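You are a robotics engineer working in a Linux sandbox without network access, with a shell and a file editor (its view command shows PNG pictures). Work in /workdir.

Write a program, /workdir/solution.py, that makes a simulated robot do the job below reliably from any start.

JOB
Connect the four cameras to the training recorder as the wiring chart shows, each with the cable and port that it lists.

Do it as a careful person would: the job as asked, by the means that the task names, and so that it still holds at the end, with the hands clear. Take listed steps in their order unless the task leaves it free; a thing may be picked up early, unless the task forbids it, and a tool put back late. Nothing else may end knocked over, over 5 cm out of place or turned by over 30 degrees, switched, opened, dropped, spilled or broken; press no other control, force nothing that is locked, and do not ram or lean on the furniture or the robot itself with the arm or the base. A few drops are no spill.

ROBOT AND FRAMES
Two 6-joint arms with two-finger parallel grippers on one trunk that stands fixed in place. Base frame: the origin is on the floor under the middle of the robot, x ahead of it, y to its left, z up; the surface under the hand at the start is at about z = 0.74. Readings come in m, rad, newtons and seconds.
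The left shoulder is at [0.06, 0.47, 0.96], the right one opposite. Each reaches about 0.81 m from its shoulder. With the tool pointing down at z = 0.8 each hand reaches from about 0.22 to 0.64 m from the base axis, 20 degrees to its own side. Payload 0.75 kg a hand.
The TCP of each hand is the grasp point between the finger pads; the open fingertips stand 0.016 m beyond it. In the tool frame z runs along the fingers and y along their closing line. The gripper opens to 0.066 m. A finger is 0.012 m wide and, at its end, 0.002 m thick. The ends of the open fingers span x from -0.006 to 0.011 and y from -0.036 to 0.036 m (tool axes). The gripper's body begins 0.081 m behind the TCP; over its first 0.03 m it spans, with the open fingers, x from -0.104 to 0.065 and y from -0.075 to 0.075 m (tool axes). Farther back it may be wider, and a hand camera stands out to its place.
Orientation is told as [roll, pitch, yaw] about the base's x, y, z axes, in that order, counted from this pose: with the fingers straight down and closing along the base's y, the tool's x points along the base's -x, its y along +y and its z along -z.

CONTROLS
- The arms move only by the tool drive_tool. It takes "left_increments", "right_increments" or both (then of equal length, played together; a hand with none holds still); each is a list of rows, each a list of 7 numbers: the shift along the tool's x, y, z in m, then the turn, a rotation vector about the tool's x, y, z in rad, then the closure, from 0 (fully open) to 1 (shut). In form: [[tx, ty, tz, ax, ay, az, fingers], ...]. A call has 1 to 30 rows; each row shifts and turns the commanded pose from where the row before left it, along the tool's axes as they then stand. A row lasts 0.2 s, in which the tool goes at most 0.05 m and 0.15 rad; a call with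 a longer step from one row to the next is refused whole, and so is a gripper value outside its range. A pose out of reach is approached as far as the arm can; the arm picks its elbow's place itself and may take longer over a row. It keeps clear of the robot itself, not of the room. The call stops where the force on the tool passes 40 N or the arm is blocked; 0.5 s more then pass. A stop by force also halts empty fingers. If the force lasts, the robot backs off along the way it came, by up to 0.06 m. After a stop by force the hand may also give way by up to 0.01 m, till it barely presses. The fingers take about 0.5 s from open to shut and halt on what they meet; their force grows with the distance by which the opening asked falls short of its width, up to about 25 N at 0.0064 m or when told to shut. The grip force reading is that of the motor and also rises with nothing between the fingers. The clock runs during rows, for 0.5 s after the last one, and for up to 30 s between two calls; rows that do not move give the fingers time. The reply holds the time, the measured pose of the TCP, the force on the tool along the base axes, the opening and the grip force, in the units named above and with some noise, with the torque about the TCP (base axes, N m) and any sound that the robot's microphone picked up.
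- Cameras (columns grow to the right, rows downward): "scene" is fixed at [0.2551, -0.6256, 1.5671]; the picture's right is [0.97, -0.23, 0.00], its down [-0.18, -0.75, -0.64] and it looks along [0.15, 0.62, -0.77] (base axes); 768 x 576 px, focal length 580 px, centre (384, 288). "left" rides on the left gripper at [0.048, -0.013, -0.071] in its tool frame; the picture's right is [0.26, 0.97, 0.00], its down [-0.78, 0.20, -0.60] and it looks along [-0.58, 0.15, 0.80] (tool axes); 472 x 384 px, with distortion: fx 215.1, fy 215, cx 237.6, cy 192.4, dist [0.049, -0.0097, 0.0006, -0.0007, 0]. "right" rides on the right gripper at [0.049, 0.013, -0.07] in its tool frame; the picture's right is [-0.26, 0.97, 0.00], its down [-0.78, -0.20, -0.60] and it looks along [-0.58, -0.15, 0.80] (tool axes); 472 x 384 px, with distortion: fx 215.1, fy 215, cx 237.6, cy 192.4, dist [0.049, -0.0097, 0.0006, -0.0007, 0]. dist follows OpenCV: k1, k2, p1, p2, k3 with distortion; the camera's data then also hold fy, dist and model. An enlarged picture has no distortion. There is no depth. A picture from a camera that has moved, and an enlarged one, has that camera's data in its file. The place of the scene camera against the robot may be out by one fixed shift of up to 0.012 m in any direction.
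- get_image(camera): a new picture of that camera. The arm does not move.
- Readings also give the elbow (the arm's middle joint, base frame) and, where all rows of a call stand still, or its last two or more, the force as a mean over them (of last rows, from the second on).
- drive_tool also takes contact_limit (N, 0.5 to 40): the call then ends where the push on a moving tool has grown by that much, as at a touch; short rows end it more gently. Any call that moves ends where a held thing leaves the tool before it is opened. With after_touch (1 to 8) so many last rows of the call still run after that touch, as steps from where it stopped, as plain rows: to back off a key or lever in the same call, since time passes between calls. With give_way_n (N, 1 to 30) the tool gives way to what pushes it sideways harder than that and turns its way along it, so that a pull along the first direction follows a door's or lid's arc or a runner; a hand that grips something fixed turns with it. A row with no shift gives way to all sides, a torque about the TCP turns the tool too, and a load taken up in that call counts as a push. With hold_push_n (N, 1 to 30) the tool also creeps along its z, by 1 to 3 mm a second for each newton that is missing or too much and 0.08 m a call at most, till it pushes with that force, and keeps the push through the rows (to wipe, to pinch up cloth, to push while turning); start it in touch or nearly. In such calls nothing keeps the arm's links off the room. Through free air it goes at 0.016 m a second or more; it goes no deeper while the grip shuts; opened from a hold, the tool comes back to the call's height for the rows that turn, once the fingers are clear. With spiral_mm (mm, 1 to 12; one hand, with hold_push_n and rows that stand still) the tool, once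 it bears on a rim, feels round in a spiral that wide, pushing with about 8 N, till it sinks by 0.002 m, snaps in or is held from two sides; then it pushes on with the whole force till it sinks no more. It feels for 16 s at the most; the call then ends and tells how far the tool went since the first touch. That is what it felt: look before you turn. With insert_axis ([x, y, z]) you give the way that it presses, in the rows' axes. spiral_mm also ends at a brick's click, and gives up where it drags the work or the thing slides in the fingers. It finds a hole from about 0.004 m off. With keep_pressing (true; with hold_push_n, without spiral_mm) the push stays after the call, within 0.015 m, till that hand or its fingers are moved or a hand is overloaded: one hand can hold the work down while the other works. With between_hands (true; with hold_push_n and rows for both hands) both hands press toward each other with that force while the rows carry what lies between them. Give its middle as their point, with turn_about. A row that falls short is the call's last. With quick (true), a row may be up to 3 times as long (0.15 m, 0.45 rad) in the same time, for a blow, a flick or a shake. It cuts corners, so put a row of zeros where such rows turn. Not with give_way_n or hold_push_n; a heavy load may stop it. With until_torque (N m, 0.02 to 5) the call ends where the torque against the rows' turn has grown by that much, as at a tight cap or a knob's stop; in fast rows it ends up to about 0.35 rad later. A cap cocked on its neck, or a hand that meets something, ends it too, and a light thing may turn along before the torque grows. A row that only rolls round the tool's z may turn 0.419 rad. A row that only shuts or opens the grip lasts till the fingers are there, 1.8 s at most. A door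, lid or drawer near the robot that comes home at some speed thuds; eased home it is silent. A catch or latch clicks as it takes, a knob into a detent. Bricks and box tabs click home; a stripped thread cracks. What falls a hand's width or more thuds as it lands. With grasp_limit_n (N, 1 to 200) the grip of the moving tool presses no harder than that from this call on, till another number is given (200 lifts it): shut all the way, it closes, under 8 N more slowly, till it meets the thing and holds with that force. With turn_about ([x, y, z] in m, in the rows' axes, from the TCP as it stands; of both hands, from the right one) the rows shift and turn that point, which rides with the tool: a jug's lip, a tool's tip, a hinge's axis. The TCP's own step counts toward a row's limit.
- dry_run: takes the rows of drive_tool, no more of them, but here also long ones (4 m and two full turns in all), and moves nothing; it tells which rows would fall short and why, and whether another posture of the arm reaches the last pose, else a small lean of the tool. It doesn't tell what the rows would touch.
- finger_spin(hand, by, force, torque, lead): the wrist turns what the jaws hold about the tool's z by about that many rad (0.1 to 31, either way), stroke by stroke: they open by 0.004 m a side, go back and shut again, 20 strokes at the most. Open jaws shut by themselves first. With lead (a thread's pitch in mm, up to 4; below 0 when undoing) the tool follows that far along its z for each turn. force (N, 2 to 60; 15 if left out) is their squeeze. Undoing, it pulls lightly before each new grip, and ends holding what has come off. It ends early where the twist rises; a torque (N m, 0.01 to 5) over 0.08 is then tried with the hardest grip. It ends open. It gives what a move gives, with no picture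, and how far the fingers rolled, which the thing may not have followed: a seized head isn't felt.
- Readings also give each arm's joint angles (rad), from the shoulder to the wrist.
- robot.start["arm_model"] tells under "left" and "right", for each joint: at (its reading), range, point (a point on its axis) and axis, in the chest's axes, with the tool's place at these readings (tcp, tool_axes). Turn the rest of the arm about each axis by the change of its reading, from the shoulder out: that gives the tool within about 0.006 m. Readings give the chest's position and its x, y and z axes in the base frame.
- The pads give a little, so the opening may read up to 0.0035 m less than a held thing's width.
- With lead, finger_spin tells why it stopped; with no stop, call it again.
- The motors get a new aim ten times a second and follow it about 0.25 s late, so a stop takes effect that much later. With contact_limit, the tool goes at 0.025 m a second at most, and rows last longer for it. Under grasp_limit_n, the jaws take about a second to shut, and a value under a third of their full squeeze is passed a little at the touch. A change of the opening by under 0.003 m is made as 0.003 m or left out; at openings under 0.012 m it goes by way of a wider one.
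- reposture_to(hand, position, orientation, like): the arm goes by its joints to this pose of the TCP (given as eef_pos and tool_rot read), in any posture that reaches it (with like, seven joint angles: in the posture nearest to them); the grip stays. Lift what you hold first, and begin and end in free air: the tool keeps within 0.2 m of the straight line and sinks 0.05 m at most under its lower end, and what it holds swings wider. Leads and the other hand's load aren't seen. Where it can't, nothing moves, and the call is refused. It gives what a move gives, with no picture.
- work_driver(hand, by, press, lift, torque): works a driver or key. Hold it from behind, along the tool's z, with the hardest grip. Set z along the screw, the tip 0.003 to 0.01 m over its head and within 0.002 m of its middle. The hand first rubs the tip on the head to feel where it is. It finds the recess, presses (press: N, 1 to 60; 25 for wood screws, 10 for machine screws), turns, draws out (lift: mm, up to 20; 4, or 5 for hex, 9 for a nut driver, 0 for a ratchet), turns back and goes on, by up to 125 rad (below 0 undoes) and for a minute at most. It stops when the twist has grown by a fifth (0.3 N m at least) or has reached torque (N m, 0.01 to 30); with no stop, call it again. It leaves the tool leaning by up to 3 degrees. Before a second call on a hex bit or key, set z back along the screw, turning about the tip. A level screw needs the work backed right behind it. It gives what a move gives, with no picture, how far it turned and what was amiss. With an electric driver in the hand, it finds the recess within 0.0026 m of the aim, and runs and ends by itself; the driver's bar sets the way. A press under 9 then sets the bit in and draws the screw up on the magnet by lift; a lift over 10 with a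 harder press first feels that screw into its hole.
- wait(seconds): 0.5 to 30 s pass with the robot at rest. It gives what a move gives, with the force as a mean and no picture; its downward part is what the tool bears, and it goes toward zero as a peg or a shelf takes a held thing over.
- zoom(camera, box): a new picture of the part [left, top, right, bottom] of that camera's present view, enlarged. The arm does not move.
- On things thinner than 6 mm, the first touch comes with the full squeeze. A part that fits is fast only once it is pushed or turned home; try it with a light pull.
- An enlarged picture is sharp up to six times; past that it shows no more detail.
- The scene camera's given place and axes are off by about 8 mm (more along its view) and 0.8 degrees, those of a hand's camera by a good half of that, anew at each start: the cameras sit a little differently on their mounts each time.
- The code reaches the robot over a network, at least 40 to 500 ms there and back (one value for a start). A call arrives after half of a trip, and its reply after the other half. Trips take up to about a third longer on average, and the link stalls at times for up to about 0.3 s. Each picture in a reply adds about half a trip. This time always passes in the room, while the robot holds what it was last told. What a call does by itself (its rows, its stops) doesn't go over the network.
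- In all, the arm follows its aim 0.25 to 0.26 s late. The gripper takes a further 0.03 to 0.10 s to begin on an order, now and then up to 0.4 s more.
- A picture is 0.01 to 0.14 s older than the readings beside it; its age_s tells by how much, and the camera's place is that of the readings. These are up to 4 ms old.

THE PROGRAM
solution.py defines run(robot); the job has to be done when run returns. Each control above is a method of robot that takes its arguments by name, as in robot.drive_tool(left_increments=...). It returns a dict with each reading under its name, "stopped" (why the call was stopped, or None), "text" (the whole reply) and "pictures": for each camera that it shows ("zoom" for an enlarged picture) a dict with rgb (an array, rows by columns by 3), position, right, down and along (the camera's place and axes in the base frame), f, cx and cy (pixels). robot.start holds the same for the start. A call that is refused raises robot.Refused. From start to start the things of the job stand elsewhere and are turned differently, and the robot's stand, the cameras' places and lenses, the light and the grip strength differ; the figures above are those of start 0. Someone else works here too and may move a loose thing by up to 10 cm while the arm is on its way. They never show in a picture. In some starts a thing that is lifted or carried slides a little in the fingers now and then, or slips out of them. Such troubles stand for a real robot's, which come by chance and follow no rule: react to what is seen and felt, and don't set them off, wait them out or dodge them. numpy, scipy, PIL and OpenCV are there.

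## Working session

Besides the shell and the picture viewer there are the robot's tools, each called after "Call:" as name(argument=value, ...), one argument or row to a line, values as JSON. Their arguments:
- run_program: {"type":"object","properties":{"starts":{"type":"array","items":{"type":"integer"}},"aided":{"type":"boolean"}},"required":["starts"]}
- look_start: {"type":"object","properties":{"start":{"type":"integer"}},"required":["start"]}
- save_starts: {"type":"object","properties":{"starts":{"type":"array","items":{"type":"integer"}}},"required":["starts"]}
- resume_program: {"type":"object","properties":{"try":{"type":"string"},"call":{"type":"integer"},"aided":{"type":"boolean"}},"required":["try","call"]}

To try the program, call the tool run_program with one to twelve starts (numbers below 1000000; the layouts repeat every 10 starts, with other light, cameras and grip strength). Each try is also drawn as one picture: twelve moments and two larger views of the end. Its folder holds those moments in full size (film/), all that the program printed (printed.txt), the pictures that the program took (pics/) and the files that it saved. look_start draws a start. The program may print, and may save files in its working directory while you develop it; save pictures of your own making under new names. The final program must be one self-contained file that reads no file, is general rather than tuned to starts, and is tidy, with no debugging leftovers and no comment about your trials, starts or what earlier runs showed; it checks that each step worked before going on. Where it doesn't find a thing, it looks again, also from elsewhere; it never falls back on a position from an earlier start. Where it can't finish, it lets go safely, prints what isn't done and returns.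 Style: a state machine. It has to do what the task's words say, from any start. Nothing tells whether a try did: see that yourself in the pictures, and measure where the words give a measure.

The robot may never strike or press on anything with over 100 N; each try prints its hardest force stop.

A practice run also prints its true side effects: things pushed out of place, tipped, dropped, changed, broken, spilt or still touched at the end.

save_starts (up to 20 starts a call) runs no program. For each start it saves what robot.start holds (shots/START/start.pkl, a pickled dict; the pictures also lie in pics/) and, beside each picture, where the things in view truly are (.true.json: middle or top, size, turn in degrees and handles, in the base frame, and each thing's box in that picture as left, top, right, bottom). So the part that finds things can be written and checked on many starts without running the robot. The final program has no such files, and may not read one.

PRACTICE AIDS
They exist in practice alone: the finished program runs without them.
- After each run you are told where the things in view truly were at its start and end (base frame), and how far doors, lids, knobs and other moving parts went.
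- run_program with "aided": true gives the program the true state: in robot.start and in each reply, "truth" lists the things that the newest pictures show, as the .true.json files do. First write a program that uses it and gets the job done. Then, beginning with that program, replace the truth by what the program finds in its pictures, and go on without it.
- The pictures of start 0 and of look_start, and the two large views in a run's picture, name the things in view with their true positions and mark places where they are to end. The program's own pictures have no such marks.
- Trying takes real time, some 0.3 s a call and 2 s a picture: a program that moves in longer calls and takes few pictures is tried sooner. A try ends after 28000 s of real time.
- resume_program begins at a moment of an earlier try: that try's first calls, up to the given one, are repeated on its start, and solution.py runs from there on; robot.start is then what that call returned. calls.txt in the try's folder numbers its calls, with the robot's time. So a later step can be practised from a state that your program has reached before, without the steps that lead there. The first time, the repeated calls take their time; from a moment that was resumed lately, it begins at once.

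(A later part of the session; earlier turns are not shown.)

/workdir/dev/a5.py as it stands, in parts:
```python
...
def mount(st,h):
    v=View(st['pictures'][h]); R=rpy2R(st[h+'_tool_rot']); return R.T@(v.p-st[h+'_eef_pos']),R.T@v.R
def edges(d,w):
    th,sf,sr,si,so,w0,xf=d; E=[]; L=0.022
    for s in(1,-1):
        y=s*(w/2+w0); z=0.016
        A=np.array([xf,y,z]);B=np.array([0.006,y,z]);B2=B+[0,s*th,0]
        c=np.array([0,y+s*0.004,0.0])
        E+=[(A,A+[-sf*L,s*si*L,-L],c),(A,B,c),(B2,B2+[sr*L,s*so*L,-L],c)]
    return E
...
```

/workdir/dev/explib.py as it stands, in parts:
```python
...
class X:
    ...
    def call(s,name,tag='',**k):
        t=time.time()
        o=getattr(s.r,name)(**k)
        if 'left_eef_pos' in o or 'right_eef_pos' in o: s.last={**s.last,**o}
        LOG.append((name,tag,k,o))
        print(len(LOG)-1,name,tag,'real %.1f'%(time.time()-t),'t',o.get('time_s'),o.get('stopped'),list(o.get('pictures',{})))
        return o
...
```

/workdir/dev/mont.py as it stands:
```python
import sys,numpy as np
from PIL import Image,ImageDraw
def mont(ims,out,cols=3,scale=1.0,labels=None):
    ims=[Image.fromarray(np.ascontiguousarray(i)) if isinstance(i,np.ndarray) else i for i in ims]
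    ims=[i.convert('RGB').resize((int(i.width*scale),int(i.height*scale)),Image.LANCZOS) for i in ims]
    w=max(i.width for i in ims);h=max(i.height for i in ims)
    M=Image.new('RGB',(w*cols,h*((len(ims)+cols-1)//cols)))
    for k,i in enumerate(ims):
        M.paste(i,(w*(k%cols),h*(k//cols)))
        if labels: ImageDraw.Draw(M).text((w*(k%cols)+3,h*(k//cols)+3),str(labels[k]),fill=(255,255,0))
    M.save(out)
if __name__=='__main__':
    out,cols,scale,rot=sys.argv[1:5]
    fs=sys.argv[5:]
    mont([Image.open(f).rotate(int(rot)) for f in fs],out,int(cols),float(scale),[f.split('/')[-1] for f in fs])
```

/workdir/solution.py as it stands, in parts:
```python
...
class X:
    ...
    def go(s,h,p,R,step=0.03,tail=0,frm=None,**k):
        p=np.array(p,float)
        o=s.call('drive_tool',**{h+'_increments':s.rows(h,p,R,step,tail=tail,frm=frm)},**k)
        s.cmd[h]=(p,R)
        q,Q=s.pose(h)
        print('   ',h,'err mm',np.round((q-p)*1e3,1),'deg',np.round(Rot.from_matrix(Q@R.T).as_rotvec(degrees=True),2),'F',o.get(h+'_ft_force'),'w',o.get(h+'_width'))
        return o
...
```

```bash
mkdir -p /workdir/src; cd /workdir; cat > src/10_geometry.py <<'EOF'
"""Wire the cameras to the recorder as the wall chart shows."""
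import cv2
import numpy as np
from scipy.ndimage import gaussian_filter1d, map_coordinates
from scipy.optimize import linear_sum_assignment
from scipy.spatial.transform import Rotation

MM = 1e-3
DEG = np.pi / 180
X, Y, Z = np.eye(3)
TABLE_Z = 0.74
FINGERS_DOWN = np.diag([-1.0, 1.0, -1.0])


# ---------------------------------------------------------------- geometry

def turn(vector):
    return cv2.Rodrigues(np.asarray(vector, float))[0]


def turn_vector(matrix):
    return Rotation.from_matrix(matrix).as_rotvec()


def unit(vectors):
    return vectors / (np.linalg.norm(vectors, axis=-1, keepdims=True) + 1e-12)


def wrap(angle):
    return (angle + np.pi) % (2 * np.pi) - np.pi


def orthonormal(matrix):
    u, _, vt = np.linalg.svd(matrix)
    return u @ vt


class Pose:
    """A place t with axes R."""

    def __init__(self, t=(0, 0, 0), R=np.eye(3)):
        self.t, self.R = np.array(t, float), np.array(R, float)

    def __matmul__(self, other):
        return Pose(self.R @ other.t + self.t, self.R @ other.R)

    def __call__(self, points):
        return np.asarray(points) @ self.R.T + self.t

    @property
    def inverse(self):
        return Pose(-self.R.T @ self.t, self.R.T)

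    @property
    def heading(self):
        return np.arctan2(self.R[1, 0], self.R[0, 0])

    def shifted(self, offset):
        return Pose(self.t + offset, self.R)

    def nudged(self, step):
        """Shift by step[:3] and turn by step[3:], both in the pose's own axes."""
        return self @ Pose(step[:3], turn(step[3:]))

    def step_to(self, other):
        return np.r_[self.R.T @ (other.t - self.t), turn_vector(self.R.T @ other.R)]

    def distance(self, other):
        step = self.step_to(other)
        return np.linalg.norm(step[:3]), np.linalg.norm(step[3:])

    def line_to(self, other, stride, swing):
        """Poses along the straight way to other, which is the last of them."""
        length, angle = self.distance(other)
        count = max(1, int(np.ceil(max(length / stride, angle / swing))))
        step = self.step_to(other)
        return [self.nudged(step * (i + 1) / count) for i in range(count)]


def level(point, heading):
    return Pose(point, turn(Z * heading))


def tool_pose(point, heading=0.0, tilt=0.0):
    """The tool facing along heading, its fingers tilted forward from straight down."""
    return Pose(point, turn(Z * heading) @ turn(-Y * tilt) @ FINGERS_DOWN)


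EOF
cat > src/20_arm.py <<'EOF'
# ---------------------------------------------------------------- arms

FULL_OPENING = 0.066
JOINTS = [0, 1, 3, 4, 5, 6]


class Chain:
    """Kinematics of one arm."""

    def __init__(self, model, chest):
        self.zero = np.array(model['at'])[JOINTS]
        self.limits = np.array(model['range'])[JOINTS]
        self.points = chest(np.array(model['point'])[JOINTS])
        self.axes = unit(np.array(model['axis'])[JOINTS] @ chest.R.T)
        self.tool = chest @ Pose(model['tcp'], orthonormal(np.array(model['tool_axes']).T))

    def forward(self, q):
        """The tool's pose and its Jacobian."""
        R, t, axes, points = np.eye(3), np.zeros(3), [], []
        for axis, point, angle in zip(self.axes, self.points, q - self.zero):
            axes.append(R @ axis)
            points.append(R @ point + t)
            joint = turn(axis * angle)
            t, R = t + R @ (point - joint @ point), R @ joint
        tool = Pose(t, R) @ self.tool
        return tool, np.vstack([np.cross(axes, tool.t - np.array(points)).T, np.transpose(axes)])

    def solve(self, pose, q):
        """The joint angles near q that give the pose, or None."""
        for _ in range(30):
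            tool, J = self.forward(q)
            error = np.r_[pose.t - tool.t, turn_vector(pose.R @ tool.R.T)]
            if np.abs(error).max() < 1e-5:
                return q
            step = np.linalg.solve(J.T @ J + 1e-6 * np.eye(6), J.T @ error)
            q = q + step * min(1.0, 0.4 / np.abs(step).max())
        return None


class Arm:
    """One arm with its gripper. Its joints stick within a band around their aim,
    so each move leads every joint by the edge of that band."""

    def __init__(self, robot, side, readings):
        self.robot, self.side, self.readings = robot, side, readings
        self.sign = 1 if side == 'left' else -1
        chest = Pose(readings['chest position'], np.array(readings['chest axes']).T)
        self.chain = Chain(readings['arm_model'][side], chest)
        self.aim = self.pose
        self.closure = 1 - self.width / FULL_OPENING
        self.band = np.array([8, 36, 16, 6, 9, 10]) * 1e-3
        self.centre = np.zeros(6)

    @property
    def pose(self):
        R = Rotation.from_euler('xyz', self.readings[self.side + '_tool_rot']).as_matrix()
        return Pose(self.readings[self.side + '_eef_pos'], R @ FINGERS_DOWN)

    @property
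    def joints(self):
        rough = np.array(self.readings[self.side + '_joint angles'])[JOINTS]
        fine = self.chain.solve(self.pose, rough)
        return rough if fine is None else fine

    @property
    def width(self):
        return self.readings[self.side + '_width']

    @property
    def lead(self):
        """How far each joint's aim is ahead of the joint."""
        q = self.joints
        aimed = self.chain.solve(self.aim, q)
        return self.centre.copy() if aimed is None else aimed - q

    def drive(self, aims, rest=0, **options):
        """Play the aims as rows; the reply of the last call."""
        aims = list(aims)
        aims += (aims[-1:] or [self.aim]) * rest
        while aims:
            part, aims = aims[:30], aims[30:]
            rows = [[*map(float, a.step_to(b)), float(self.closure)]
                    for a, b in zip([self.aim] + part, part)]
            reply = self.robot.drive_tool(**{self.side + '_increments': rows}, **options)
            self.readings.update(reply)
            self.aim = part[-1]
            if reply['stopped']:
                self.aim = self.pose
                break
        return reply

    def open_to(self, width):
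        self.closure = float(np.clip(1 - width / FULL_OPENING, 0, 1))
        self.drive([], rest=3)

    def travel(self, *goals, stride=0.03):
        """Move along straight lines through the goals; True if nothing stopped it."""
        aims, last = [], self.aim
        for goal in goals:
            aims += last.line_to(goal, stride, 0.12)
            last = goal
        return not self.drive(aims)['stopped']

    def glide(self, goal, stride=0.01, extra=0.0, **options):
        """A short straight move with the joints' sticking made up for."""
        start, lead = self.joints, self.lead
        q, aims = start, []
        for pose in self.pose.line_to(goal, stride, 0.08):
            after = self.chain.solve(pose, q)
            if after is None:
                return False
            moving = np.abs(after - q) > 3e-4
            lead = np.where(moving, self.centre + np.sign(after - q) * self.band / 2, lead)
            if not aims:
                aims.append(self.chain.forward(q + lead)[0])
            aims.append(self.chain.forward(after + lead + extra)[0])
            q = after
        rows = [p for a, b in zip([self.aim] + aims, aims) for p in a.line_to(b, 0.045, 0.14)]
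        if self.drive(rows, rest=1, **options)['stopped']:
            return False
        if not np.any(extra):
            self.learn_band(self.joints - start)
        return True

    def learn_band(self, moved):
        """A joint that moved rests at an edge of its band; one that did not, within it."""
        lead = self.lead
        within = np.clip(self.centre, lead - self.band / 2, lead + self.band / 2)
        self.centre = np.where(np.abs(moved) > 1e-3, lead - np.sign(moved) * self.band / 2, within)

    def measure_band(self):
        """Rock all joints to and fro in free air."""
        q, leads = self.joints, []
        for way in (1, -1, 1):
            self.travel(self.chain.forward(q + way * np.array([3, 5, -4, 3, 3, 3]) * 0.01)[0], stride=0.02)
            self.drive([], rest=1)
            leads.append(self.lead)
        self.band = np.clip(np.abs(leads[2] - leads[1]), 0.002, 0.08)
        self.centre = (leads[2] + leads[1]) / 2

    def place(self, goal, tolerance=0.5 * MM, tries=5):
        """Bring the tool's reading to the goal."""
        for _ in range(tries):
            length, angle = self.pose.distance(goal)
            if length < tolerance and angle < tolerance * 15:
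                return True
            if not self.glide(goal, stride=0.02):
                return False
        return self.pose.distance(goal)[0] < 3 * tolerance


EOF
cat > src/30_vision.py <<'EOF'
# ---------------------------------------------------------------- pictures

class View:
    """An enlarged (so undistorted) picture with its camera's pose."""

    def __init__(self, picture, offset=np.zeros(3), white=np.ones(3)):
        axes = orthonormal(np.c_[picture['right'], picture['down'], picture['along']])
        self.camera = Pose(picture['position'] + axes @ offset, axes)
        self.f = picture['f']
        self.centre = np.array([picture['cx'], picture['cy']]) - 0.5
        self.rgb = picture['rgb'].astype(np.float32) / np.float32(white)
        self.grey = self.rgb.mean(2)
        self.size = np.array(self.grey.shape[::-1])
        red, green, blue = np.moveaxis(self.rgb, 2, 0)
        self.chroma = (red - (green + blue) / 2) + 0.866j * (green - blue)
        self.saturation = np.abs(self.chroma) / (self.rgb.max(2) + 20)
        self.fingers = np.zeros(self.grey.shape, bool)
        self.near_finger = self.fingers

    def project(self, points):
        local = self.camera.inverse(points)
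        return local[..., :2] / np.maximum(local[..., 2:], 1e-3) * self.f + self.centre

    def ray(self, pixels):
        flat = (np.asarray(pixels, float) - self.centre) / self.f
        return np.concatenate([flat, np.ones(flat.shape[:-1] + (1,))], -1) @ self.camera.R.T

    def hit(self, pixels, point, normal):
        """Where the pixels' rays meet a plane."""
        rays = self.ray(pixels)
        return self.camera.t + rays * ((point - self.camera.t) @ normal / (rays @ normal))[..., None]

    def scale(self, point):
        """Pixels to a metre at that point."""
        return self.f / max(self.camera.inverse(point)[2], 0.01)

    def inside(self, pixels, margin=3):
        return ((pixels >= margin) & (pixels <= self.size - 1 - margin)).all(-1)

    def mask(self, *solids):
        """The outline of convex solids, each given by its corners."""
        image = np.zeros(self.grey.shape, np.uint8)
        for corners in solids:
            pixels = np.clip(self.project(corners), -4000, 4000)
            cv2.fillConvexPoly(image, cv2.convexHull(np.int32(np.round(pixels))), 1)
        return image > 0

    def read(self, image, pixels, outside=0.0):
        pixels = np.float32(pixels)
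        return map_coordinates(np.float32(image), [pixels[..., 1], pixels[..., 0]], order=1, cval=outside)

    def colour(self, hue, spread=None):
        """Which pixels have that hue; with None, any strong colour."""
        strong = self.saturation > 0.2
        if hue is None:
            return strong
        return strong & (np.abs(np.angle(self.chroma * np.exp(-1j * hue))) < spread)


def grow(mask, pixels):
    size = 2 * max(1, int(round(pixels))) + 1
    return cv2.dilate(np.uint8(mask), cv2.getStructuringElement(cv2.MORPH_ELLIPSE, (size, size))) > 0


class Edges:
    """Model points where an image should rise along the given picture directions.
    A double edge rises twice, at twin pixels before and after the point."""

    def __init__(self, points, normals, image, least, twin=0.0, either_way=False):
        self.points, self.normals, self.image, self.least = points, normals, image, least
        self.twin, self.either_way = np.broadcast_to(twin, len(points)), either_way

    def search(self, view, pose, reach):
        """The pixels where the edges really are, and which of them were found."""
        pixels, normals = view.project(pose(self.points)), self.normals
        steps = np.arange(-reach - 3, reach + 3.01, 0.5)
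        along = normals[:, None, ::-1] * [-1, 1]

        def slope(shift):
            line = pixels[:, None] + normals[:, None] * (steps + shift[:, None])[..., None]
            line = np.clip(line, 1, view.size - 2)
            profile = np.mean([view.read(self.image, line + k * along) for k in (-1, 0, 1)], 0)
            rise = 2 * gaussian_filter1d(profile, 1.8, axis=1, order=1)
            return np.abs(rise) if self.either_way else np.maximum(rise, 0)

        rise = slope(self.twin)
        if self.twin.any():
            rise = (np.sqrt(rise) + np.sqrt(slope(-self.twin))) ** 2 / 4
        peak = (rise >= np.roll(rise, 1, 1)) & (rise >= np.roll(rise, -1, 1)) & (np.abs(steps) <= reach)
        score = np.where(peak, np.sqrt(rise) * np.exp(-0.4 * (steps / reach) ** 2), 0)
        rows, best = np.arange(len(pixels)), np.clip(score.argmax(1), 1, len(steps) - 2)
        before, top, after = (rise[rows, best + k] for k in (-1, 0, 1))
        offset = steps[best] + 0.25 * np.clip((after - before) / np.maximum(2 * top - before - after, 1e-6), -1, 1)
        return pixels + normals * offset[:, None], peak[rows, best] & (top > self.least)


def straight_edges(view, pose, lines, hidden, spacing=4.0):
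    """Points and picture normals along lines given as (start, end, outward direction)."""
    points, tangents, outward = [], [], []
    for start, end, out in lines:
        length = np.linalg.norm(np.diff(view.project(pose([start, end])), axis=0))
        for share in np.linspace(0.12, 0.88, int(np.clip(length / spacing, 3, 30))):
            points.append(start + (end - start) * share)
            tangents.append(unit(end - start))
            outward.append(out)
    points = np.array(points)
    pixels = view.project(pose(points))
    normals = unit(view.project(pose(points + np.array(tangents) * MM)) - pixels)[:, ::-1] * [-1, 1]
    across = ((view.project(pose(points + np.array(outward) * MM)) - pixels) * normals).sum(1)
    seen = view.inside(pixels) & (view.read(hidden, pixels, 1) < 0.5)
    return points[seen], (normals * np.sign(across)[:, None])[seen], np.abs(across)[seen] / MM


class Fit:
    """A model's pose as fitted to a picture: how many edge points agree, and what share."""

    def __init__(self, pose, count=0, share=0.0):
        self.pose, self.count, self.share = pose, count, share


def fit_edges(view, model, pose, spread, reaches, prior=None):
    """Move the pose until the edges that model(view, pose) gives lie on the picture's.
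    spread holds how far (m, rad; own axes) the truth is likely to be from the prior."""
    prior, stiffness, fit = prior or pose, np.diag(1 / np.square(spread)), Fit(pose)
    for reach in reaches:
        groups = [edges for edges in model(view, pose) if len(edges.points)]
        if not groups:
            return Fit(pose)
        targets, found = map(np.concatenate, zip(*(g.search(view, pose, reach) for g in groups)))
        points = np.concatenate([g.points for g in groups])[found]
        normals, targets = np.concatenate([g.normals for g in groups])[found], targets[found]
        if len(points) < 6:
            return Fit(pose)
        for width in (reach / 1.5, reach / 2.5, reach / 3, reach / 3):
            seen = view.camera.inverse @ pose
            local = seen(points)
            miss = ((targets - local[:, :2] / local[:, 2:] * view.f - view.centre) * normals).sum(1)
            pull = np.c_[normals, -(normals * local[:, :2]).sum(1) / local[:, 2]] * view.f / local[:, 2:] @ seen.R
            J = np.c_[pull, np.cross(points, pull)]
            weights = 1 / (1 + (miss / width) ** 2) ** 2 / max(1.0, width) ** 2
            pose = pose.nudged(np.linalg.solve(J.T * weights @ J + stiffness,
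                                               J.T * weights @ miss + stiffness @ pose.step_to(prior)))
        count = int((np.abs(miss) < 1.2).sum())
        fit = Fit(pose, count, count / len(found))
    return fit


EOF
cat > src/40_models.py <<'EOF'
# ---------------------------------------------------------------- the fingers as seen

TIP_FRONT, TIP_BACK, TIP_Z = -2 * MM, 8 * MM, 16 * MM


def finger_corners(side, width, length):
    """A finger's wedge (tool frame): inner front, inner back, outer back and outer
    front corner at its end, then the same that far up."""
    end = np.array([[TIP_FRONT, 0, TIP_Z], [TIP_BACK, 0, TIP_Z],
                    [TIP_BACK, 1.8 * MM, TIP_Z], [TIP_FRONT, 1.8 * MM, TIP_Z]])
    flare = np.array([[-0.331, 0.091, -1], [0.209, 0.091, -1], [0.209, 0.431, -1], [-0.331, 0.431, -1]])
    return (np.vstack([end, end + flare * length]) + Y * width / 2) * [1, side, 1]


def finger_model(width):
    def model(view, tool):
        lines = []
        for side in (1, -1):
            c = finger_corners(side, width, 22 * MM)
            lines += [(c[0], c[4], -X - side * Y), (c[0], c[1], Z - side * Y), (c[2], c[6], X + side * Y)]
        points, normals, _ = straight_edges(view, tool, lines, np.zeros_like(view.fingers))
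        return [Edges(points, normals, 80 * np.log(view.grey + 10), 5)]
    return model


# ---------------------------------------------------------------- plugs

# A plug's frame lies where its boot meets its clear nose: x to the nose, z to the latch.
BOOT_LENGTH, BOOT_WIDTH, BOOT_HEIGHT = 23.3 * MM, 13.85 * MM, 11 * MM
NOSE_LENGTH, CONE_LENGTH = 13.5 * MM, 10 * MM
LYING_Z = TABLE_Z + BOOT_HEIGHT / 2


def plug_solids():
    """Corner points of the boot, the cone behind it, the nose and a stub of cable."""
    signs = np.array([[a, b, c] for a in (1, -1) for b in (1, -1) for c in (1, -1)])
    arc = np.linspace(0, np.pi / 2, 5)
    octant = np.array([[np.cos(e) * np.cos(a), np.cos(e) * np.sin(a), np.sin(e)] for e in arc for a in arc])
    corner = np.array([BOOT_LENGTH, BOOT_WIDTH, BOOT_HEIGHT]) / 2 + (octant - 1) * 2 * MM
    boot = (corner[None] * signs[:, None]).reshape(-1, 3) - X * BOOT_LENGTH / 2
    nose = np.vstack([np.c_[np.full(4, x), signs[:4, 1:] * (np.array([5.87, 4.03]) - cut) * MM]
                      for x, cut in ((0, 0), (NOSE_LENGTH - 0.9 * MM, 0), (NOSE_LENGTH, 0.9))])
    circle = np.linspace(0, 2 * np.pi, 24, endpoint=False)

    def round_part(*rings):
        return np.vstack([np.c_[np.full(24, x), r * np.cos(circle), r * np.sin(circle)] for x, r in rings])

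    end = -BOOT_LENGTH - CONE_LENGTH
    return (boot, round_part((-BOOT_LENGTH, 4.78 * MM), (end, 3.4 * MM)), nose,
            round_part((end, 2.7 * MM), (end - 6 * MM, 2.7 * MM)))


BOOT, CONE, NOSE, STUB = plug_solids()


def silhouette(view, pose, solid, spacing=3.5):
    """Points around a convex solid's outline, with their outward picture normals."""
    pixels = view.project(pose(solid))
    first = cv2.convexHull(np.float32(pixels), clockwise=False, returnPoints=False)[:, 0]
    second = np.roll(first, -1)
    sides = pixels[second] - pixels[first]
    lengths = np.linalg.norm(sides, axis=1) + 1e-9
    starts = np.r_[0, np.cumsum(lengths)]
    marks = np.arange(0, starts[-1], max(spacing, starts[-1] / 200))
    k = np.searchsorted(starts, marks, 'right') - 1
    share = ((marks - starts[k]) / lengths[k])[:, None]
    return solid[first[k]] * (1 - share) + solid[second[k]] * share, unit(sides[k])[:, ::-1] * [1, -1]


def plug_model(cable, hidden, with_nose=True):
    def model(view, pose):
        tint = -np.real(view.chroma * np.exp(-1j * cable.hue))
        boot, cone, nose, stub = (view.mask(pose(solid)) for solid in (BOOT, CONE, NOSE, STUB))
        from_behind = pose.inverse(view.camera.t)[0] < 0
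        parts = [(BOOT, cone if from_behind else cone | nose, tint, 4), (CONE, boot | stub, tint, 4)]
        if with_nose:
            parts.append((NOSE, boot | view.fingers, view.grey, 2.5))
        groups = []
        for solid, others, image, least in parts:
            points, normals = silhouette(view, pose, solid)
            pixels = view.project(pose(points))
            seen = view.inside(pixels) & (view.read(grow(others | hidden, 2), pixels, 1) < 0.5)
            groups.append(Edges(points[seen], normals[seen], image, least, either_way=solid is NOSE))
        return groups
    return model


def plug_evidence(view, cable, hidden):
    """1 where the cable's colour shows, -1 where it does not, less where something may hide it."""
    evidence = np.where(cable.pixels(view), 1.0, np.where(view.colour(None), -0.3, -1.0))
    return np.float32(np.where(hidden, 0, evidence))


def match_plug(view, evidence, pose, shift):
    """Slide the plug's outline over the evidence by up to shift (m): the best score
    (1 is perfect) and the pose there."""
    scale = view.scale(pose.t)
    shrink = min(1.0, 1500 / scale)
    solids = [view.project(pose(solid)) * shrink for solid in (BOOT, CONE, STUB, NOSE)]
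    rim, slide = max(2, int(3 * MM * scale * shrink)), int(shift * scale * shrink) + 1
    corner = np.floor(np.vstack(solids).min(0)) - rim
    size = np.int32(np.vstack(solids).max(0) - corner) + rim + 2
    if size.max() > 400:
        return -1.0, pose
    masks = []
    for pixels in solids:
        masks.append(np.zeros(size[::-1], np.uint8))
        cv2.fillConvexPoly(masks[-1], cv2.convexHull(np.int32((pixels - corner) * 16)), 1, shift=4)
    boot, cone, stub, nose = (mask > 0 for mask in masks)
    body = boot | cone | stub
    if pose.inverse(view.camera.t)[0] > 0:
        body &= ~nose
    around = (grow(boot | cone, rim) | nose) & ~body & ~grow(stub, 1)
    template = np.float32(body / max(body.sum(), 1) - around / max(around.sum(), 1)) / 2
    warp = np.c_[np.eye(2) * shrink, slide - corner]
    window = cv2.warpAffine(evidence, warp, tuple(map(int, size + 2 * slide)))
    _, score, _, best = cv2.minMaxLoc(cv2.matchTemplate(window, template, cv2.TM_CCORR))
    return score, pose.shifted(view.camera.R[:, :2] @ (np.array(best) - slide) / (shrink * scale))


# ---------------------------------------------------------------- sockets

# A socket's frame lies in the middle of its mouth: x into it, z up.
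HOLE, RIM, FRAME = np.array([12.3, 8.6]) * MM, 0.9 * MM, np.array([18.8, 17.3]) * MM
SOCKET_Z = TABLE_Z + 30 * MM


def rectangle(size, way=1):
    """The sides of a rectangle around a socket, as lines that face outward (way 1) or inward."""
    w, h = size / 2
    corners = np.array([[0, w, h], [0, -w, h], [0, -w, -h], [0, w, -h]])
    return [(corners[i], corners[(i + 1) % 4], way * out) for i, out in enumerate((Z, -Y, -Z, Y))]


def socket_model(framed, hidden):
    def model(view, pose):
        points, normals, scale = straight_edges(view, pose, rectangle(HOLE + RIM), hidden)
        groups = [Edges(points, normals, view.grey, 2, twin=scale * RIM / 2)]
        if framed:
            points, normals, _ = straight_edges(view, pose, rectangle(FRAME, -1), hidden)
            groups.append(Edges(points, normals, view.grey, 4))
        return groups
    return model


def face_picture(view, pose, ys, zs, image=None, outside=0.0):
    """The face around a socket seen squarely; rows run down through zs, columns through ys."""
    y, z = np.meshgrid(ys, zs)
    pixels = view.project(pose(np.stack([0 * y, y, z], -1)))
    return view.read(view.grey if image is None else image, pixels, outside)


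EOF
cat > dev/a9.py <<'EOF'
import sys,pickle;sys.path.insert(0,'dev')
for f in('10_geometry','20_arm','30_vision','40_models'): exec(open(f'src/{f}.py').read())
from mont import mont
np.set_printoptions(precision=3,suppress=True,linewidth=200)
L=pickle.load(open('runs/006_start0/log.pkl','rb'))
ims=[]
for i,c in((30,(103,250)),(29,(172,192)),(27,(163,233))):
    v=View(L[i][3]['pictures']['zoom'])
    p=Pose(v.hit(c,Z*.775,Z),turn(Z*-.04))
    for rim in (0.9,):
        RIM=rim*MM
        f=fit_edges(v,socket_model(False,v.fingers),p,[.02]*3+[.1]*3,(14,10,8,5,3,3,2))
        print(i,rim,f.pose.t,np.degrees(turn_vector(f.pose.R)),f.count,f.share)
    if i==30:
        ys=np.arange(10,-10,-.05)*MM; im=face_picture(v,f.pose,ys,ys)
        for pr in(im[150:250].mean(0),im[:,150:250].mean(1)):
            g=np.abs(np.gradient(pr)); print([round(ys[k]*1e3,2) for k in range(1,len(g)-1) if g[k]>g[k-1] and g[k]>=g[k+1] and g[k]>1.5])
    else:
        im=face_picture(v,f.pose,np.arange(60,-60,-.2)*MM,np.arange(50,-40,-.2)*MM); im=np.uint8(np.dstack([im]*3)); im[::50,::4]=(255,0,0); im[::4,::50]=(255,0,0); ims.append(im)
mont(ims,'pics/a.png',2)
EOF
python3 dev/a9.py
```

```text
30 0.9 [0.452 0.188 0.776] [-0.559 -0.368 -2.569] 107 1.0
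[np.float64(6.9), np.float64(6.7), np.float64(6.25), np.float64(-6.2), np.float64(-6.7), np.float64(-6.85), np.float64(-9.4), np.float64(-9.65), np.float64(-9.85)]
[np.float64(5.15), np.float64(4.95), np.float64(4.35), np.float64(-4.35), np.float64(-4.95), np.float64(-5.15)]
29 0.9 [0.452 0.188 0.776] [-0.492 -0.028 -2.443] 36 1.0
27 0.9 [0.454 0.187 0.777] [-0.686 -1.487 -2.326] 27 1.0
```

View /workdir/pics/a.png

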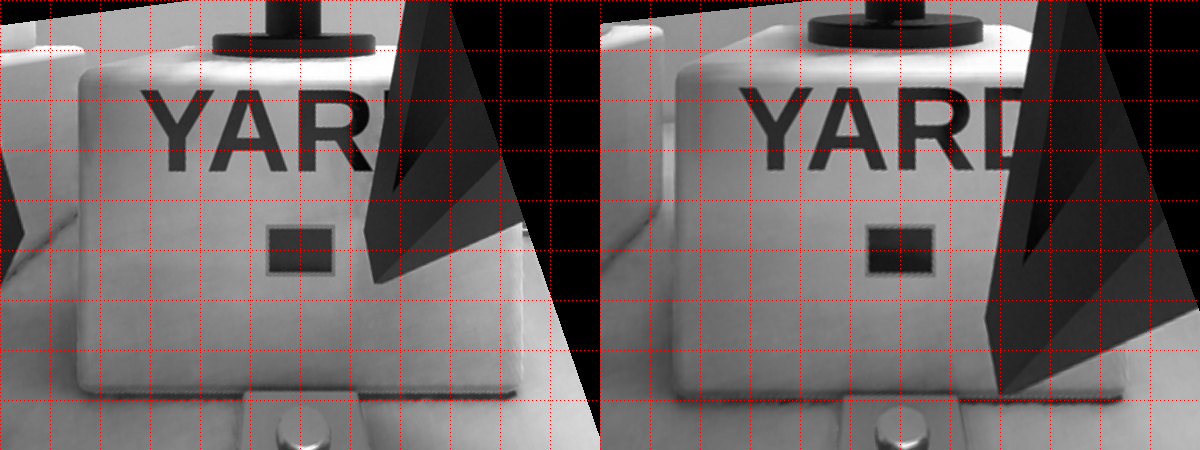

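```bash
cd /workdir; sed -i 's/np.array(\[12.3, 8.6\]) \* MM, 0.9 \* MM/np.array([12.3, 8.6]) * MM, 0.8 * MM/' src/40_models.py
cat > src/50_hand.py <<'EOF'
# ---------------------------------------------------------------- hands and what they see

def zoom_box(picture, local, factor):
    """The box that enlarges a camera's view around a point given in its own axes."""
    size = np.array(picture['rgb'].shape[1::-1])
    middle = local[:2] / max(local[2], 0.01) * picture['f'] + [picture['cx'], picture['cy']]
    corner = np.clip(middle - size / factor / 2, 0, size - size / factor)
    return [float(value) for value in (*corner, *(corner + size / factor))]


class Hand(Arm):
    """An arm with the camera that rides on its gripper."""

    def __init__(self, robot, side, readings):
        super().__init__(robot, side, readings)
        self.lens = robot.start['pictures'][side]
        self.mount = self.pose.inverse @ View(self.lens).camera
        self.offset, self.white = np.zeros(3), np.ones(3)

    def look(self, point, factor):
        """An enlarged picture around a point, with the fingers marked in it."""
        box = zoom_box(self.lens, (self.pose @ self.mount).inverse(point) - self.offset, factor)
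        view = View(self.robot.zoom(camera=self.side, box=box)['pictures']['zoom'], self.offset, self.white)
        view.tool = view.camera @ Pose(-self.offset) @ self.mount.inverse
        near, far = (view.mask(view.tool(finger_corners(side, self.width - 0.8 * MM, 55 * MM)))
                     for side in (-self.sign, self.sign))
        view.near_finger, view.fingers = grow(near, 2), grow(near | far, 2)
        return view

    def calibrate(self):
        """Over the bare bench: find where the camera sits against the fingertips, and its tint."""
        view = self.look(self.pose(Z * TIP_Z), 1.6)
        fits = []
        for guess in np.vstack([np.zeros(3), np.eye(3), -np.eye(3)]) * 5 * MM:
            fits.append(fit_edges(view, finger_model(self.width), view.tool @ Pose(guess),
                                  [6 * MM] * 3 + [1e-4] * 3, (20, 14, 9, 5, 3, 2), view.tool))
        best = max(fits, key=lambda fit: fit.count)
        if best.share < 0.55:
            return False
        self.offset = self.offset + view.camera.R.T @ (view.tool.t - best.pose.t)
        bench = view.rgb[~view.fingers & (view.grey > 80) & (view.rgb.max(2) < 245) & (view.saturation < 0.3)]
        if len(bench) > 1000:
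            self.white = self.white * np.median(bench / bench.mean(1, keepdims=True), 0)
        return True


class Cable:
    """A cable as the chart lists it."""

    def __init__(self, hue, spread):
        self.hue, self.spread = hue, spread

    def pixels(self, view):
        return view.colour(self.hue, self.spread)


EOF
cat > dev/logwrap.py <<'EOF'


# ---- development wrapper
import pickle as _pk, time as _tm
np.set_printoptions(precision=3,suppress=True,linewidth=200)
class _Log:
    def __init__(s,r): s.r=r; s.start=r.start; s.Refused=r.Refused; s.log=[]
    def __getattr__(s,n):
        f=getattr(s.r,n)
        def g(**k):
            try: o=f(**k)
            except s.Refused as e:
                s.log.append((n,'refused',k,str(e))); raise
            q={a:b for a,b in o.items() if a!='pictures'}
            q['pictures']={c:{**p,'rgb':cv2.imencode('.png',p['rgb'])[1].tobytes()} for c,p in o.get('pictures',{}).items()}
            s.log.append((n,'',k,q))
            if o.get('stopped') and 'contact_limit' not in k: print('   [stopped]',o['stopped'])
            return o
        return g
_run=run
_print=print
_LOG=None
def print(*a,**k): _print(f'[{len(_LOG.log) if _LOG else 0}]',*a,**k)
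def run(robot):
    global _LOG
    _LOG=r=_Log(robot)
    try: _run(r)
    finally: _pk.dump((robot.start,r.log),open('log.pkl','wb'))
EOF
cat > dev/xcommon.py <<'EOF'
def overlay(view,name,plug=None,socket=None,S=2):
    im=cv2.resize(np.uint8(np.clip(view.rgb,0,255)),None,fx=S,fy=S,interpolation=cv2.INTER_CUBIC)
    px=lambda P:np.int32(((view.project(P)+0.5)*S-0.5)*16)
    if plug is not None:
        for s in(BOOT,CONE,NOSE): cv2.polylines(im,[cv2.convexHull(px(plug(s)))],True,(0,0,255),1,cv2.LINE_AA,4)
    if socket is not None:
        for sz in(HOLE,HOLE+2*RIM): cv2.polylines(im,[px(socket(np.array([l[0] for l in rectangle(sz)])))],True,(255,0,0),1,cv2.LINE_AA,4)
    cs,_=cv2.findContours(cv2.resize(np.uint8(view.fingers),None,fx=S,fy=S,interpolation=cv2.INTER_NEAREST),cv2.RETR_LIST,cv2.CHAIN_APPROX_NONE); cv2.drawContours(im,cs,-1,(0,200,200),1)
    cv2.imwrite(name+'.jpg',im[::-1,::-1,::-1])
def fmt(p): return f'{np.round(p.t*1e3,1)} ypr {np.round(Rotation.from_matrix(p.R).as_euler("ZYX",degrees=True),1)}'
EOF
cat > dev/e5.py <<'EOF'
def grip_pose(tilt,back=7*MM,low=-4.3*MM,roll=0):
    R=turn(X*roll)@turn(-Y*tilt)@FINGERS_DOWN
    front,rear=R@[TIP_FRONT,0,TIP_Z],R@[TIP_BACK,0,TIP_Z]
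    return Pose([-back-front[0],-rear[1],low-min(rear[2],front[2])],R)
def lying(h,cable,guess,name,shift=0.02,span=20):
    v=h.look(guess(-X*0.01),2.6)
    ev=plug_evidence(v,cable,v.fingers)
    sc,p=max((match_plug(v,ev,guess.nudged([0,0,0,0,0,a*DEG]),shift) for a in range(-span,span+1,5)),key=lambda x:x[0])
    p=Pose(v.hit(v.project(p.t),guess.t,Z),p.R)
    f=fit_edges(v,plug_model(cable,v.fingers),p,[.01]*3+[.05,.05,.2],(10,7,5,3,2,2))
    print('lying',round(sc,2),f.count,round(f.share,2),fmt(f.pose)); overlay(v,name,f.pose)
    return f.pose
def held(h,cable,inhand,name,v=None):
    v=v or h.look((h.pose@inhand)(-X*0.008),4)
    p=v.tool@inhand
    f=fit_edges(v,plug_model(cable,v.near_finger),p,[.003]*3+[.08,.15,.08],(14,10,7,5,3,2,2))
    r=v.tool.inverse@f.pose
    print('held',f.count,round(f.share,2),'vs nominal',fmt(GRIP@r),'w',h.width,h.readings[h.side+'_grip_force']); overlay(v,name,f.pose)
    return r
def sock(h,guess,framed,name,hidden=None,v=None,reaches=(14,10,7,5,3,2),search=0):
    v=v or h.look(guess.t,4)
    hid=v.fingers if hidden is None else v.fingers|hidden
    if search:
        ys=np.arange(search+.012,-search-.012,-.00025); im=face_picture(v,guess,ys,ys,outside=100)
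        y,z=np.meshgrid(ys,ys); T=np.where((abs(y)<HOLE[0]/2)&(abs(z)<HOLE[1]/2),0,np.where((abs(y)<FRAME[0]/2)&(abs(z)<FRAME[1]/2)|(not framed),1,0)).astype(np.float32)
        k=np.where(abs(ys)<.012)[0]; T=T[k[0]:k[-1]+1,k[0]:k[-1]+1]
        _,s,_,b=cv2.minMaxLoc(cv2.matchTemplate(im,T,cv2.TM_CCOEFF_NORMED)); guess=guess@Pose([0,ys[b[0]]-ys[k[0]],ys[b[1]]-ys[k[0]]])
    f=fit_edges(v,socket_model(framed,hid),guess,[.005]*3+[.03]*3,reaches)
    print('socket',f.count,round(f.share,2),fmt(f.pose)); overlay(v,name,None,f.pose)
    return f.pose
GRIP=grip_pose(25*DEG)
def rep(h,tag):
    r=h.readings; print(tag,'F',r[h.side+'_ft_force'],r.get(h.side+'_mean force'),'M',r[h.side+'_moment'],'lead',h.lead*1e3,'w',h.width)
def run(robot):
    rd=dict(robot.start); L,R=Hand(robot,'left',rd),Hand(robot,'right',rd); h=L
    R.travel(tool_pose([.3,-.45,1.08]))
    h.travel(tool_pose([.33,.12,.9],0,-10*DEG))
    h.measure_band(); print('band',h.band*1e3,h.centre*1e3)
    print(h.calibrate(),h.offset*1e3,h.white)
    cable=Cable(25*DEG,13*DEG)
    p=level([.391,.099,LYING_Z],-91*DEG)
    h.open_to(.034)
    h.travel((p@GRIP).shifted(Z*.07)); h.place((p@GRIP).shifted(Z*.03),1*MM)
    p=lying(h,cable,p,'a1')
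    print(h.place((p@GRIP).shifted(Z*.012)),fmt(((p@GRIP).shifted(Z*.012)).inverse@h.pose))
    p=lying(h,cable,p,'a2',.005,5)
    print(h.place(p@GRIP),fmt((p@GRIP).inverse@h.pose)); rep(h,'down')
    p=lying(h,cable,p,'a3',.003,0)
    h.open_to(0); h.drive([],rest=2); rep(h,'shut')
    ih=held(h,cable,GRIP.inverse,'a4')
    h.glide(h.pose.shifted(Z*.05)); ih=held(h,cable,ih,'a5')
    S=level([.452,.006,.78],-2*DEG)
    h.travel((S@Pose([-.06,.02,.045])@ih.inverse)); h.drive([],rest=2)
    ih=held(h,cable,ih,'a6')
    S=sock(h,S,True,'a7',search=.012)
    for k,gap in enumerate((.025,.012,.006,.002)):
        goal=S@Pose([-gap-NOSE_LENGTH,0,0])@ih.inverse
        ok=h.place(goal,.3*MM); print(ok,'goal err',fmt(goal.inverse@h.pose)); rep(h,'')
        v=h.look((h.pose@ih)(X*.002),3.6)
        ih=held(h,cable,ih,f'b{k}p',v)
        S=sock(h,S,True,f'b{k}s',grow(v.mask((v.tool@ih)(NOSE),(v.tool@ih)(BOOT)),3),v,(8,5,3,2))
        print('   tip in socket',fmt(S.inverse@v.tool@ih@Pose(X*NOSE_LENGTH)))
    for k,dep in enumerate((.001,.004,.007,.010,.013,.016,.020,.025)):
        goal=S@Pose([dep-NOSE_LENGTH,0,0])@ih.inverse
        h.glide(goal,extra=1e-9); rep(h,f'dep {dep}'); print('   reading',fmt(S.inverse@h.pose@ih@Pose(X*NOSE_LENGTH)), [l for l in h.readings['text'].split('\n') if 'sound' in l or 'heard' in l or 'click' in l])
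        v=h.look((h.pose@ih)(X*.002),3.6); overlay(v,f'c{k}')
    print(h.readings['text'])
    h.glide(h.pose); h.open_to(.024); v=h.look(S.t,3); overlay(v,'d0')
    h.travel(h.aim@Pose(-Z*.05)); v=h.look(S.t,3); overlay(v,'d1')
EOF
cat > dev/build.sh <<'EOF'
#!/bin/bash
# usage: build.sh extra-files...
cd /workdir; cat src/[1-5]*.py dev/xcommon.py "$@" dev/logwrap.py > solution.py; python3 -m py_compile solution.py
EOF
chmod +x dev/build.sh; dev/build.sh dev/e5.py
```

```text
(no output)
```

Call:
run_program(
  starts=[0],
)

```text
start 0: the program ran to its end; ended at 87 s after 80 calls; force stops 0; side effects: none; picture: runs/007_start0/film.png
truly, at the start (base frame, m): red network cable middle [0.344, 0.314, 0.743]; red plug middle [0.255, 0.158, 0.745], turned 163.0 degrees; red plug middle [0.3, 0.13, 0.745], turned 163.0 degrees; green network cable middle [0.372, -0.231, 0.743]; green plug middle [0.349, -0.048, 0.745], turned -2.0 degrees; green plug middle [0.397, -0.049, 0.745], turned -2.0 degrees; orange network cable middle [0.412, 0.3, 0.745]; orange plug middle [0.391, 0.109, 0.745], turned 179.0 degrees; orange plug middle [0.431, 0.128, 0.745], turned 174.0 degrees; purple network cable middle [0.288, -0.235, 0.743]; purple plug middle [0.254, -0.055, 0.745], turned 4.0 degrees; purple plug middle [0.302, -0.051, 0.745], turned 4.0 degrees
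truly, at the end (base frame, m): red network cable middle [0.342, 0.314, 0.743]; red plug middle [0.253, 0.159, 0.745], turned 165.0 degrees; red plug middle [0.299, 0.131, 0.746], turned 162.0 degrees; green network cable middle [0.372, -0.231, 0.743]; green plug middle [0.349, -0.048, 0.745], turned -2.0 degrees; green plug middle [0.397, -0.049, 0.745], turned -2.0 degrees; orange network cable middle [0.366, 0.146, 0.745]; orange plug middle [0.419, -0.033, 0.745], turned -153.0 degrees; orange plug middle [0.457, -0.009, 0.745], turned -168.0 degrees; purple network cable middle [0.288, -0.235, 0.743]; purple plug middle [0.302, -0.051, 0.745], turned 4.0 degrees; teal t-shirt middle [0.321, -0.786, 0.786], its own corners (two of the hem, then the upper outer ends) [[0.364, -0.688, 0.742], [0.345, -0.72, 0.741], [0.281, -0.69, 0.771], [0.296, -0.69, 0.744]], the middle of its top edge [0.3, -0.845, 0.819], 12% lying open
.0129 24.7
[59] socket 21 0.26 [455.8   5.5 783.3] ypr [-2.  -0.3 -1. ]
[59]    tip in socket [-3.  -1.2 -0.5] ypr [ 0.3 -0.1 -0.3]
[60] dep 0.001 F [-8.4, 12.5, 1.6] [-5.96, 13.16, 0.93] M [-0.15, 0.02, -0.03] lead [ 1.511  9.443 -6.773 -1.049  3.508  1.664] w 0.0129
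[60]    reading [3.1 1.7 1.6] ypr [-0.1  0.1 -0. ] []
[62] dep 0.004 F [-8.6, 15.9, 2.3] [-5.96, 13.16, 0.93] M [-0.3, -0.09, -0.14] lead [ 4.975  9.803 -8.222 -0.229  1.015  2.47 ] w 0.0129
[62]    reading [4.  0.9 1.5] ypr [-0.   0.1  0.1] []
[64] dep 0.007 F [-11.3, 16.0, 3.7] [-5.96, 13.16, 0.93] M [-0.21, -0.17, -0.1] lead [-2.694  9.823 -9.162  0.089  4.393 -1.754] w 0.0129
[64]    reading [7.  0.5 1.2] ypr [-0.2  0.1 -0. ] []
[66] dep 0.01 F [-14.3, 16.9, 2.6] [-5.96, 13.16, 0.93] M [-0.2, -0.16, -0.08] lead [ -7.235  11.605 -13.347  -5.008   2.273  -3.438] w 0.0129
[66]    reading [ 6.9 -0.2  0.5] ypr [-0.3  0.4  0.1] []
[68] dep 0.013 F [-14.5, 16.7, 3.3] [-5.96, 13.16, 0.93] M [-0.21, -0.14, -0.07] lead [-10.924  10.078  -9.655 -12.324  -5.476   2.741] w 0.0129
[68]    reading [ 7.1 -1.4 -0.1] ypr [-0.4  0.8  0.3] []
[70] dep 0.016 F [-17.2, 16.3, 4.5] [-5.96, 13.16, 0.93] M [-0.21, 0.04, -0.07] lead [-14.939   5.221  -3.931 -21.942 -11.873   4.333] w 0.0129
[70]    reading [ 7.4 -4.3 -2. ] ypr [-0.1  1.2 -0.2] []
[72] dep 0.02 F [-21.3, 18.8, 5.1] [-5.96, 13.16, 0.93] M [0.02, -0.08, 0.08] lead [-21.991   9.342 -14.459 -20.279  -7.907  -7.448] w 0.0129
[72]    reading [ 7.3 -5.9 -2.7] ypr [-0.5  1.2 -0.2] []
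[74] dep 0.025 F [-26.7, 21.3, 5.9] [-5.96, 13.16, 0.93] M [-0.16, -0.13, -0.01] lead [-29.814   6.044  -9.047 -23.426 -16.44   -5.036] w 0.0129
[74]    reading [ 7.7 -7.4 -3.9] ypr [-0.6  1.6  0.4] []
[75] time_s: 82.5
left_eef_pos: [0.4335, -0.0008, 0.7946]
left_tool_rot: [-0.014, -0.414, -0.033]
left_ft_force: [-26.7, 21.3, 5.9]
left_moment: [-0.16, -0.13, -0.01]
left_width: 0.0129
left_grip_force: 25.2
left_joint angles: [1.007, 0.915, 0.0, 1.061, -0.408, 0.953, 1.173]
left_elbow: [0.2059, 0.2379, 1.0961]
right_eef_pos: [0.301, -0.4502, 1.0798]
right_tool_rot: [0.012, 0.004, -0.002]
right_ft_force: [1.4, 0.1, 0.2]
right_moment: [-0.06, -0.02, -0.02]
right_width: 0.066
right_grip_force: 0.1
right_joint angles: [0.072, -0.384, 0.0, 1.89, 0.012, 1.637, 0.073]
right_elbow: [0.0031, -0.474, 1.261]
left joints allow a turn about the tool's z of: [4.189, -1.745]
chest position: [-0.0004, 0.0002, 0.9601]
chest axes: [[1.0, 0.0, 0.0004], [0.0, 1.0, -0.0001], [-0.0004, 0.0001, 1.0]]
```

```bash
cd /workdir/runs/007_start0; head -42 printed.txt | cut -c1-220; python3 ../../dev/mont.py /workdir/pics/a.png 4 0.5 0 a1.jpg a3.jpg a4.jpg a6.jpg a7.jpg b0p.jpg b1p.jpg b1s.jpg b3p.jpg c1.jpg c7.jpg d1.jpg
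```

```text
[8] band [ 8.26  37.035  8.879  2.578  6.427  7.609] [-0.553 -2.012 -3.142 -0.429 -1.853 -0.091]
[9] True [-0.799 -0.192  3.129] [1.005 1.008 0.987]
[14] lying 0.93 153 0.98 [391.8  96.9 747.3] ypr [-91.9  -0.7   2. ]
[19] True [ 0.4  0.9 -0.8] ypr [-0.3 -0.1 -0. ]
[20] lying 0.94 156 1.0 [391.3  97.8 747. ] ypr [-91.8  -0.3   1.9]
[25] False [ 1.4  0.1 -0.9] ypr [-0.2 -0.2 -0. ]
[25] down F [-0.2, -0.4, -7.4] [-8.26, 10.9, -1.51] M [-0.07, -0.3, 0.22] lead [ -0.542 -22.152  -8.911 -11.398   6.01   16.584] w 0.0339
[26] lying 0.97 148 1.0 [390.7  97.7 747.3] ypr [-91.9  -0.3   1.7]
[28] shut F [0.5, 0.1, -0.2] [0.57, -0.86, -0.3] M [-0.09, -0.22, 0.12] lead [ -0.309 -21.031  -2.57    7.414   1.143  -8.922] w 0.0129
[29] held 170 1.0 vs nominal [ 0.9 -0.  -0.6] ypr [-0.3  0.1  0.3] w 0.0129 24.9
[31] held 166 0.98 vs nominal [ 1.3  0.  -0.8] ypr [-0.3  0.   0.1] w 0.0129 25.5
[34] held 150 0.88 vs nominal [ 1.1 -0.1 -0.7] ypr [-0.7  0.   0.3] w 0.0129 24.7
[35] socket 30 0.97 [452.7   4.8 783.2] ypr [-1.8 -0.2 -0.5]
[40] False goal err [1.  0.8 1.5] ypr [ 0.4 -0.  -0.1]
[40]  F [8.1, -15.6, -5.5] [-5.96, 13.16, 0.93] M [0.27, 0.16, 0.18] lead [ -1.612 -28.301   2.595   4.875  -5.928  -6.824] w 0.0129
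[41] held 147 1.0 vs nominal [ 1.1 -0.  -0.8] ypr [-0.5  0.   0.2] w 0.0129 24.6
[41] socket 27 0.28 [454.3   4.7 783.2] ypr [-1.8 -0.3 -0.9]
[41]    tip in socket [-26.7   0.7  -1.3] ypr [-0.1  0.1  0.6]
[46] False goal err [ 2.4  0.8 -0.3] ypr [ 0.1  0.2 -0.2]
[46]  F [4.7, -6.8, -5.9] [-5.96, 13.16, 0.93] M [-0.28, -0.13, -0.2] lead [  2.631 -30.673   0.359   1.77   -0.036   2.806] w 0.0129
[47] held 145 0.98 vs nominal [ 1.1 -0.  -0.8] ypr [-0.5 -0.   0.2] w 0.0129 24.8
[47] socket 27 0.38 [455.8   5.3 783.3] ypr [-2.  -0.3 -0.9]
[47]    tip in socket [-15.5   0.1  -0.4] ypr [0.2 0.2 0.2]
[52] False goal err [-1.2  0.6  0.3] ypr [ 0.  -0.   0.1]
[52]  F [7.0, -14.1, -5.7] [-5.96, 13.16, 0.93] M [0.07, 0.05, 0.09] lead [ -1.533 -35.228  11.175  -6.925 -10.092   2.806] w 0.0129
[53] held 122 0.82 vs nominal [ 1.  -0.  -0.7] ypr [-0.4  0.   0.2] w 0.0129 25.0
[53] socket 13 0.2 [455.7   5.6 783.3] ypr [-2.  -0.3 -0.9]
[53]    tip in socket [-4.8  0.1  0.4] ypr [0. 0. 0.]
[58] False goal err [ 1.2 -1.3  0.3] ypr [-0.3 -0.1  0.1]
[58]  F [7.5, -11.4, -5.8] [-5.96, 13.16, 0.93] M [0.07, -0.03, 0.03] lead [  3.791 -31.78    3.607   1.639  -3.09   -1.32 ] w 0.0129
[59] held 120 0.81 vs nominal [ 1.  -0.  -0.7] ypr [-0.4  0.   0.2] w 0.0129 24.7
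[59] socket 21 0.26 [455.8   5.5 783.3] ypr [-2.  -0.3 -1. ]
[59]    tip in socket [-3.  -1.2 -0.5] ypr [ 0.3 -0.1 -0.3]
[60] dep 0.001 F [-8.4, 12.5, 1.6] [-5.96, 13.16, 0.93] M [-0.15, 0.02, -0.03] lead [ 1.511  9.443 -6.773 -1.049  3.508  1.664] w 0.0129
[60]    reading [3.1 1.7 1.6] ypr [-0.1  0.1 -0. ] []
[62] dep 0.004 F [-8.6, 15.9, 2.3] [-5.96, 13.16, 0.93] M [-0.3, -0.09, -0.14] lead [ 4.975  9.803 -8.222 -0.229  1.015  2.47 ] w 0.0129
[62]    reading [4.  0.9 1.5] ypr [-0.   0.1  0.1] []
[64] dep 0.007 F [-11.3, 16.0, 3.7] [-5.96, 13.16, 0.93] M [-0.21, -0.17, -0.1] lead [-2.694  9.823 -9.162  0.089  4.393 -1.754] w 0.0129
[64]    reading [7.  0.5 1.2] ypr [-0.2  0.1 -0. ] []
[66] dep 0.01 F [-14.3, 16.9, 2.6] [-5.96, 13.16, 0.93] M [-0.2, -0.16, -0.08] lead [ -7.235  11.605 -13.347  -5.008   2.273  -3.438] w 0.0129
[66]    reading [ 6.9 -0.2  0.5] ypr [-0.3  0.4  0.1] []
[68] dep 0.013 F [-14.5, 16.7, 3.3] [-5.96, 13.16, 0.93] M [-0.21, -0.14, -0.07] lead [-10.924  10.078  -9.655 -12.324  -5.476   2.741] w 0.0129
```

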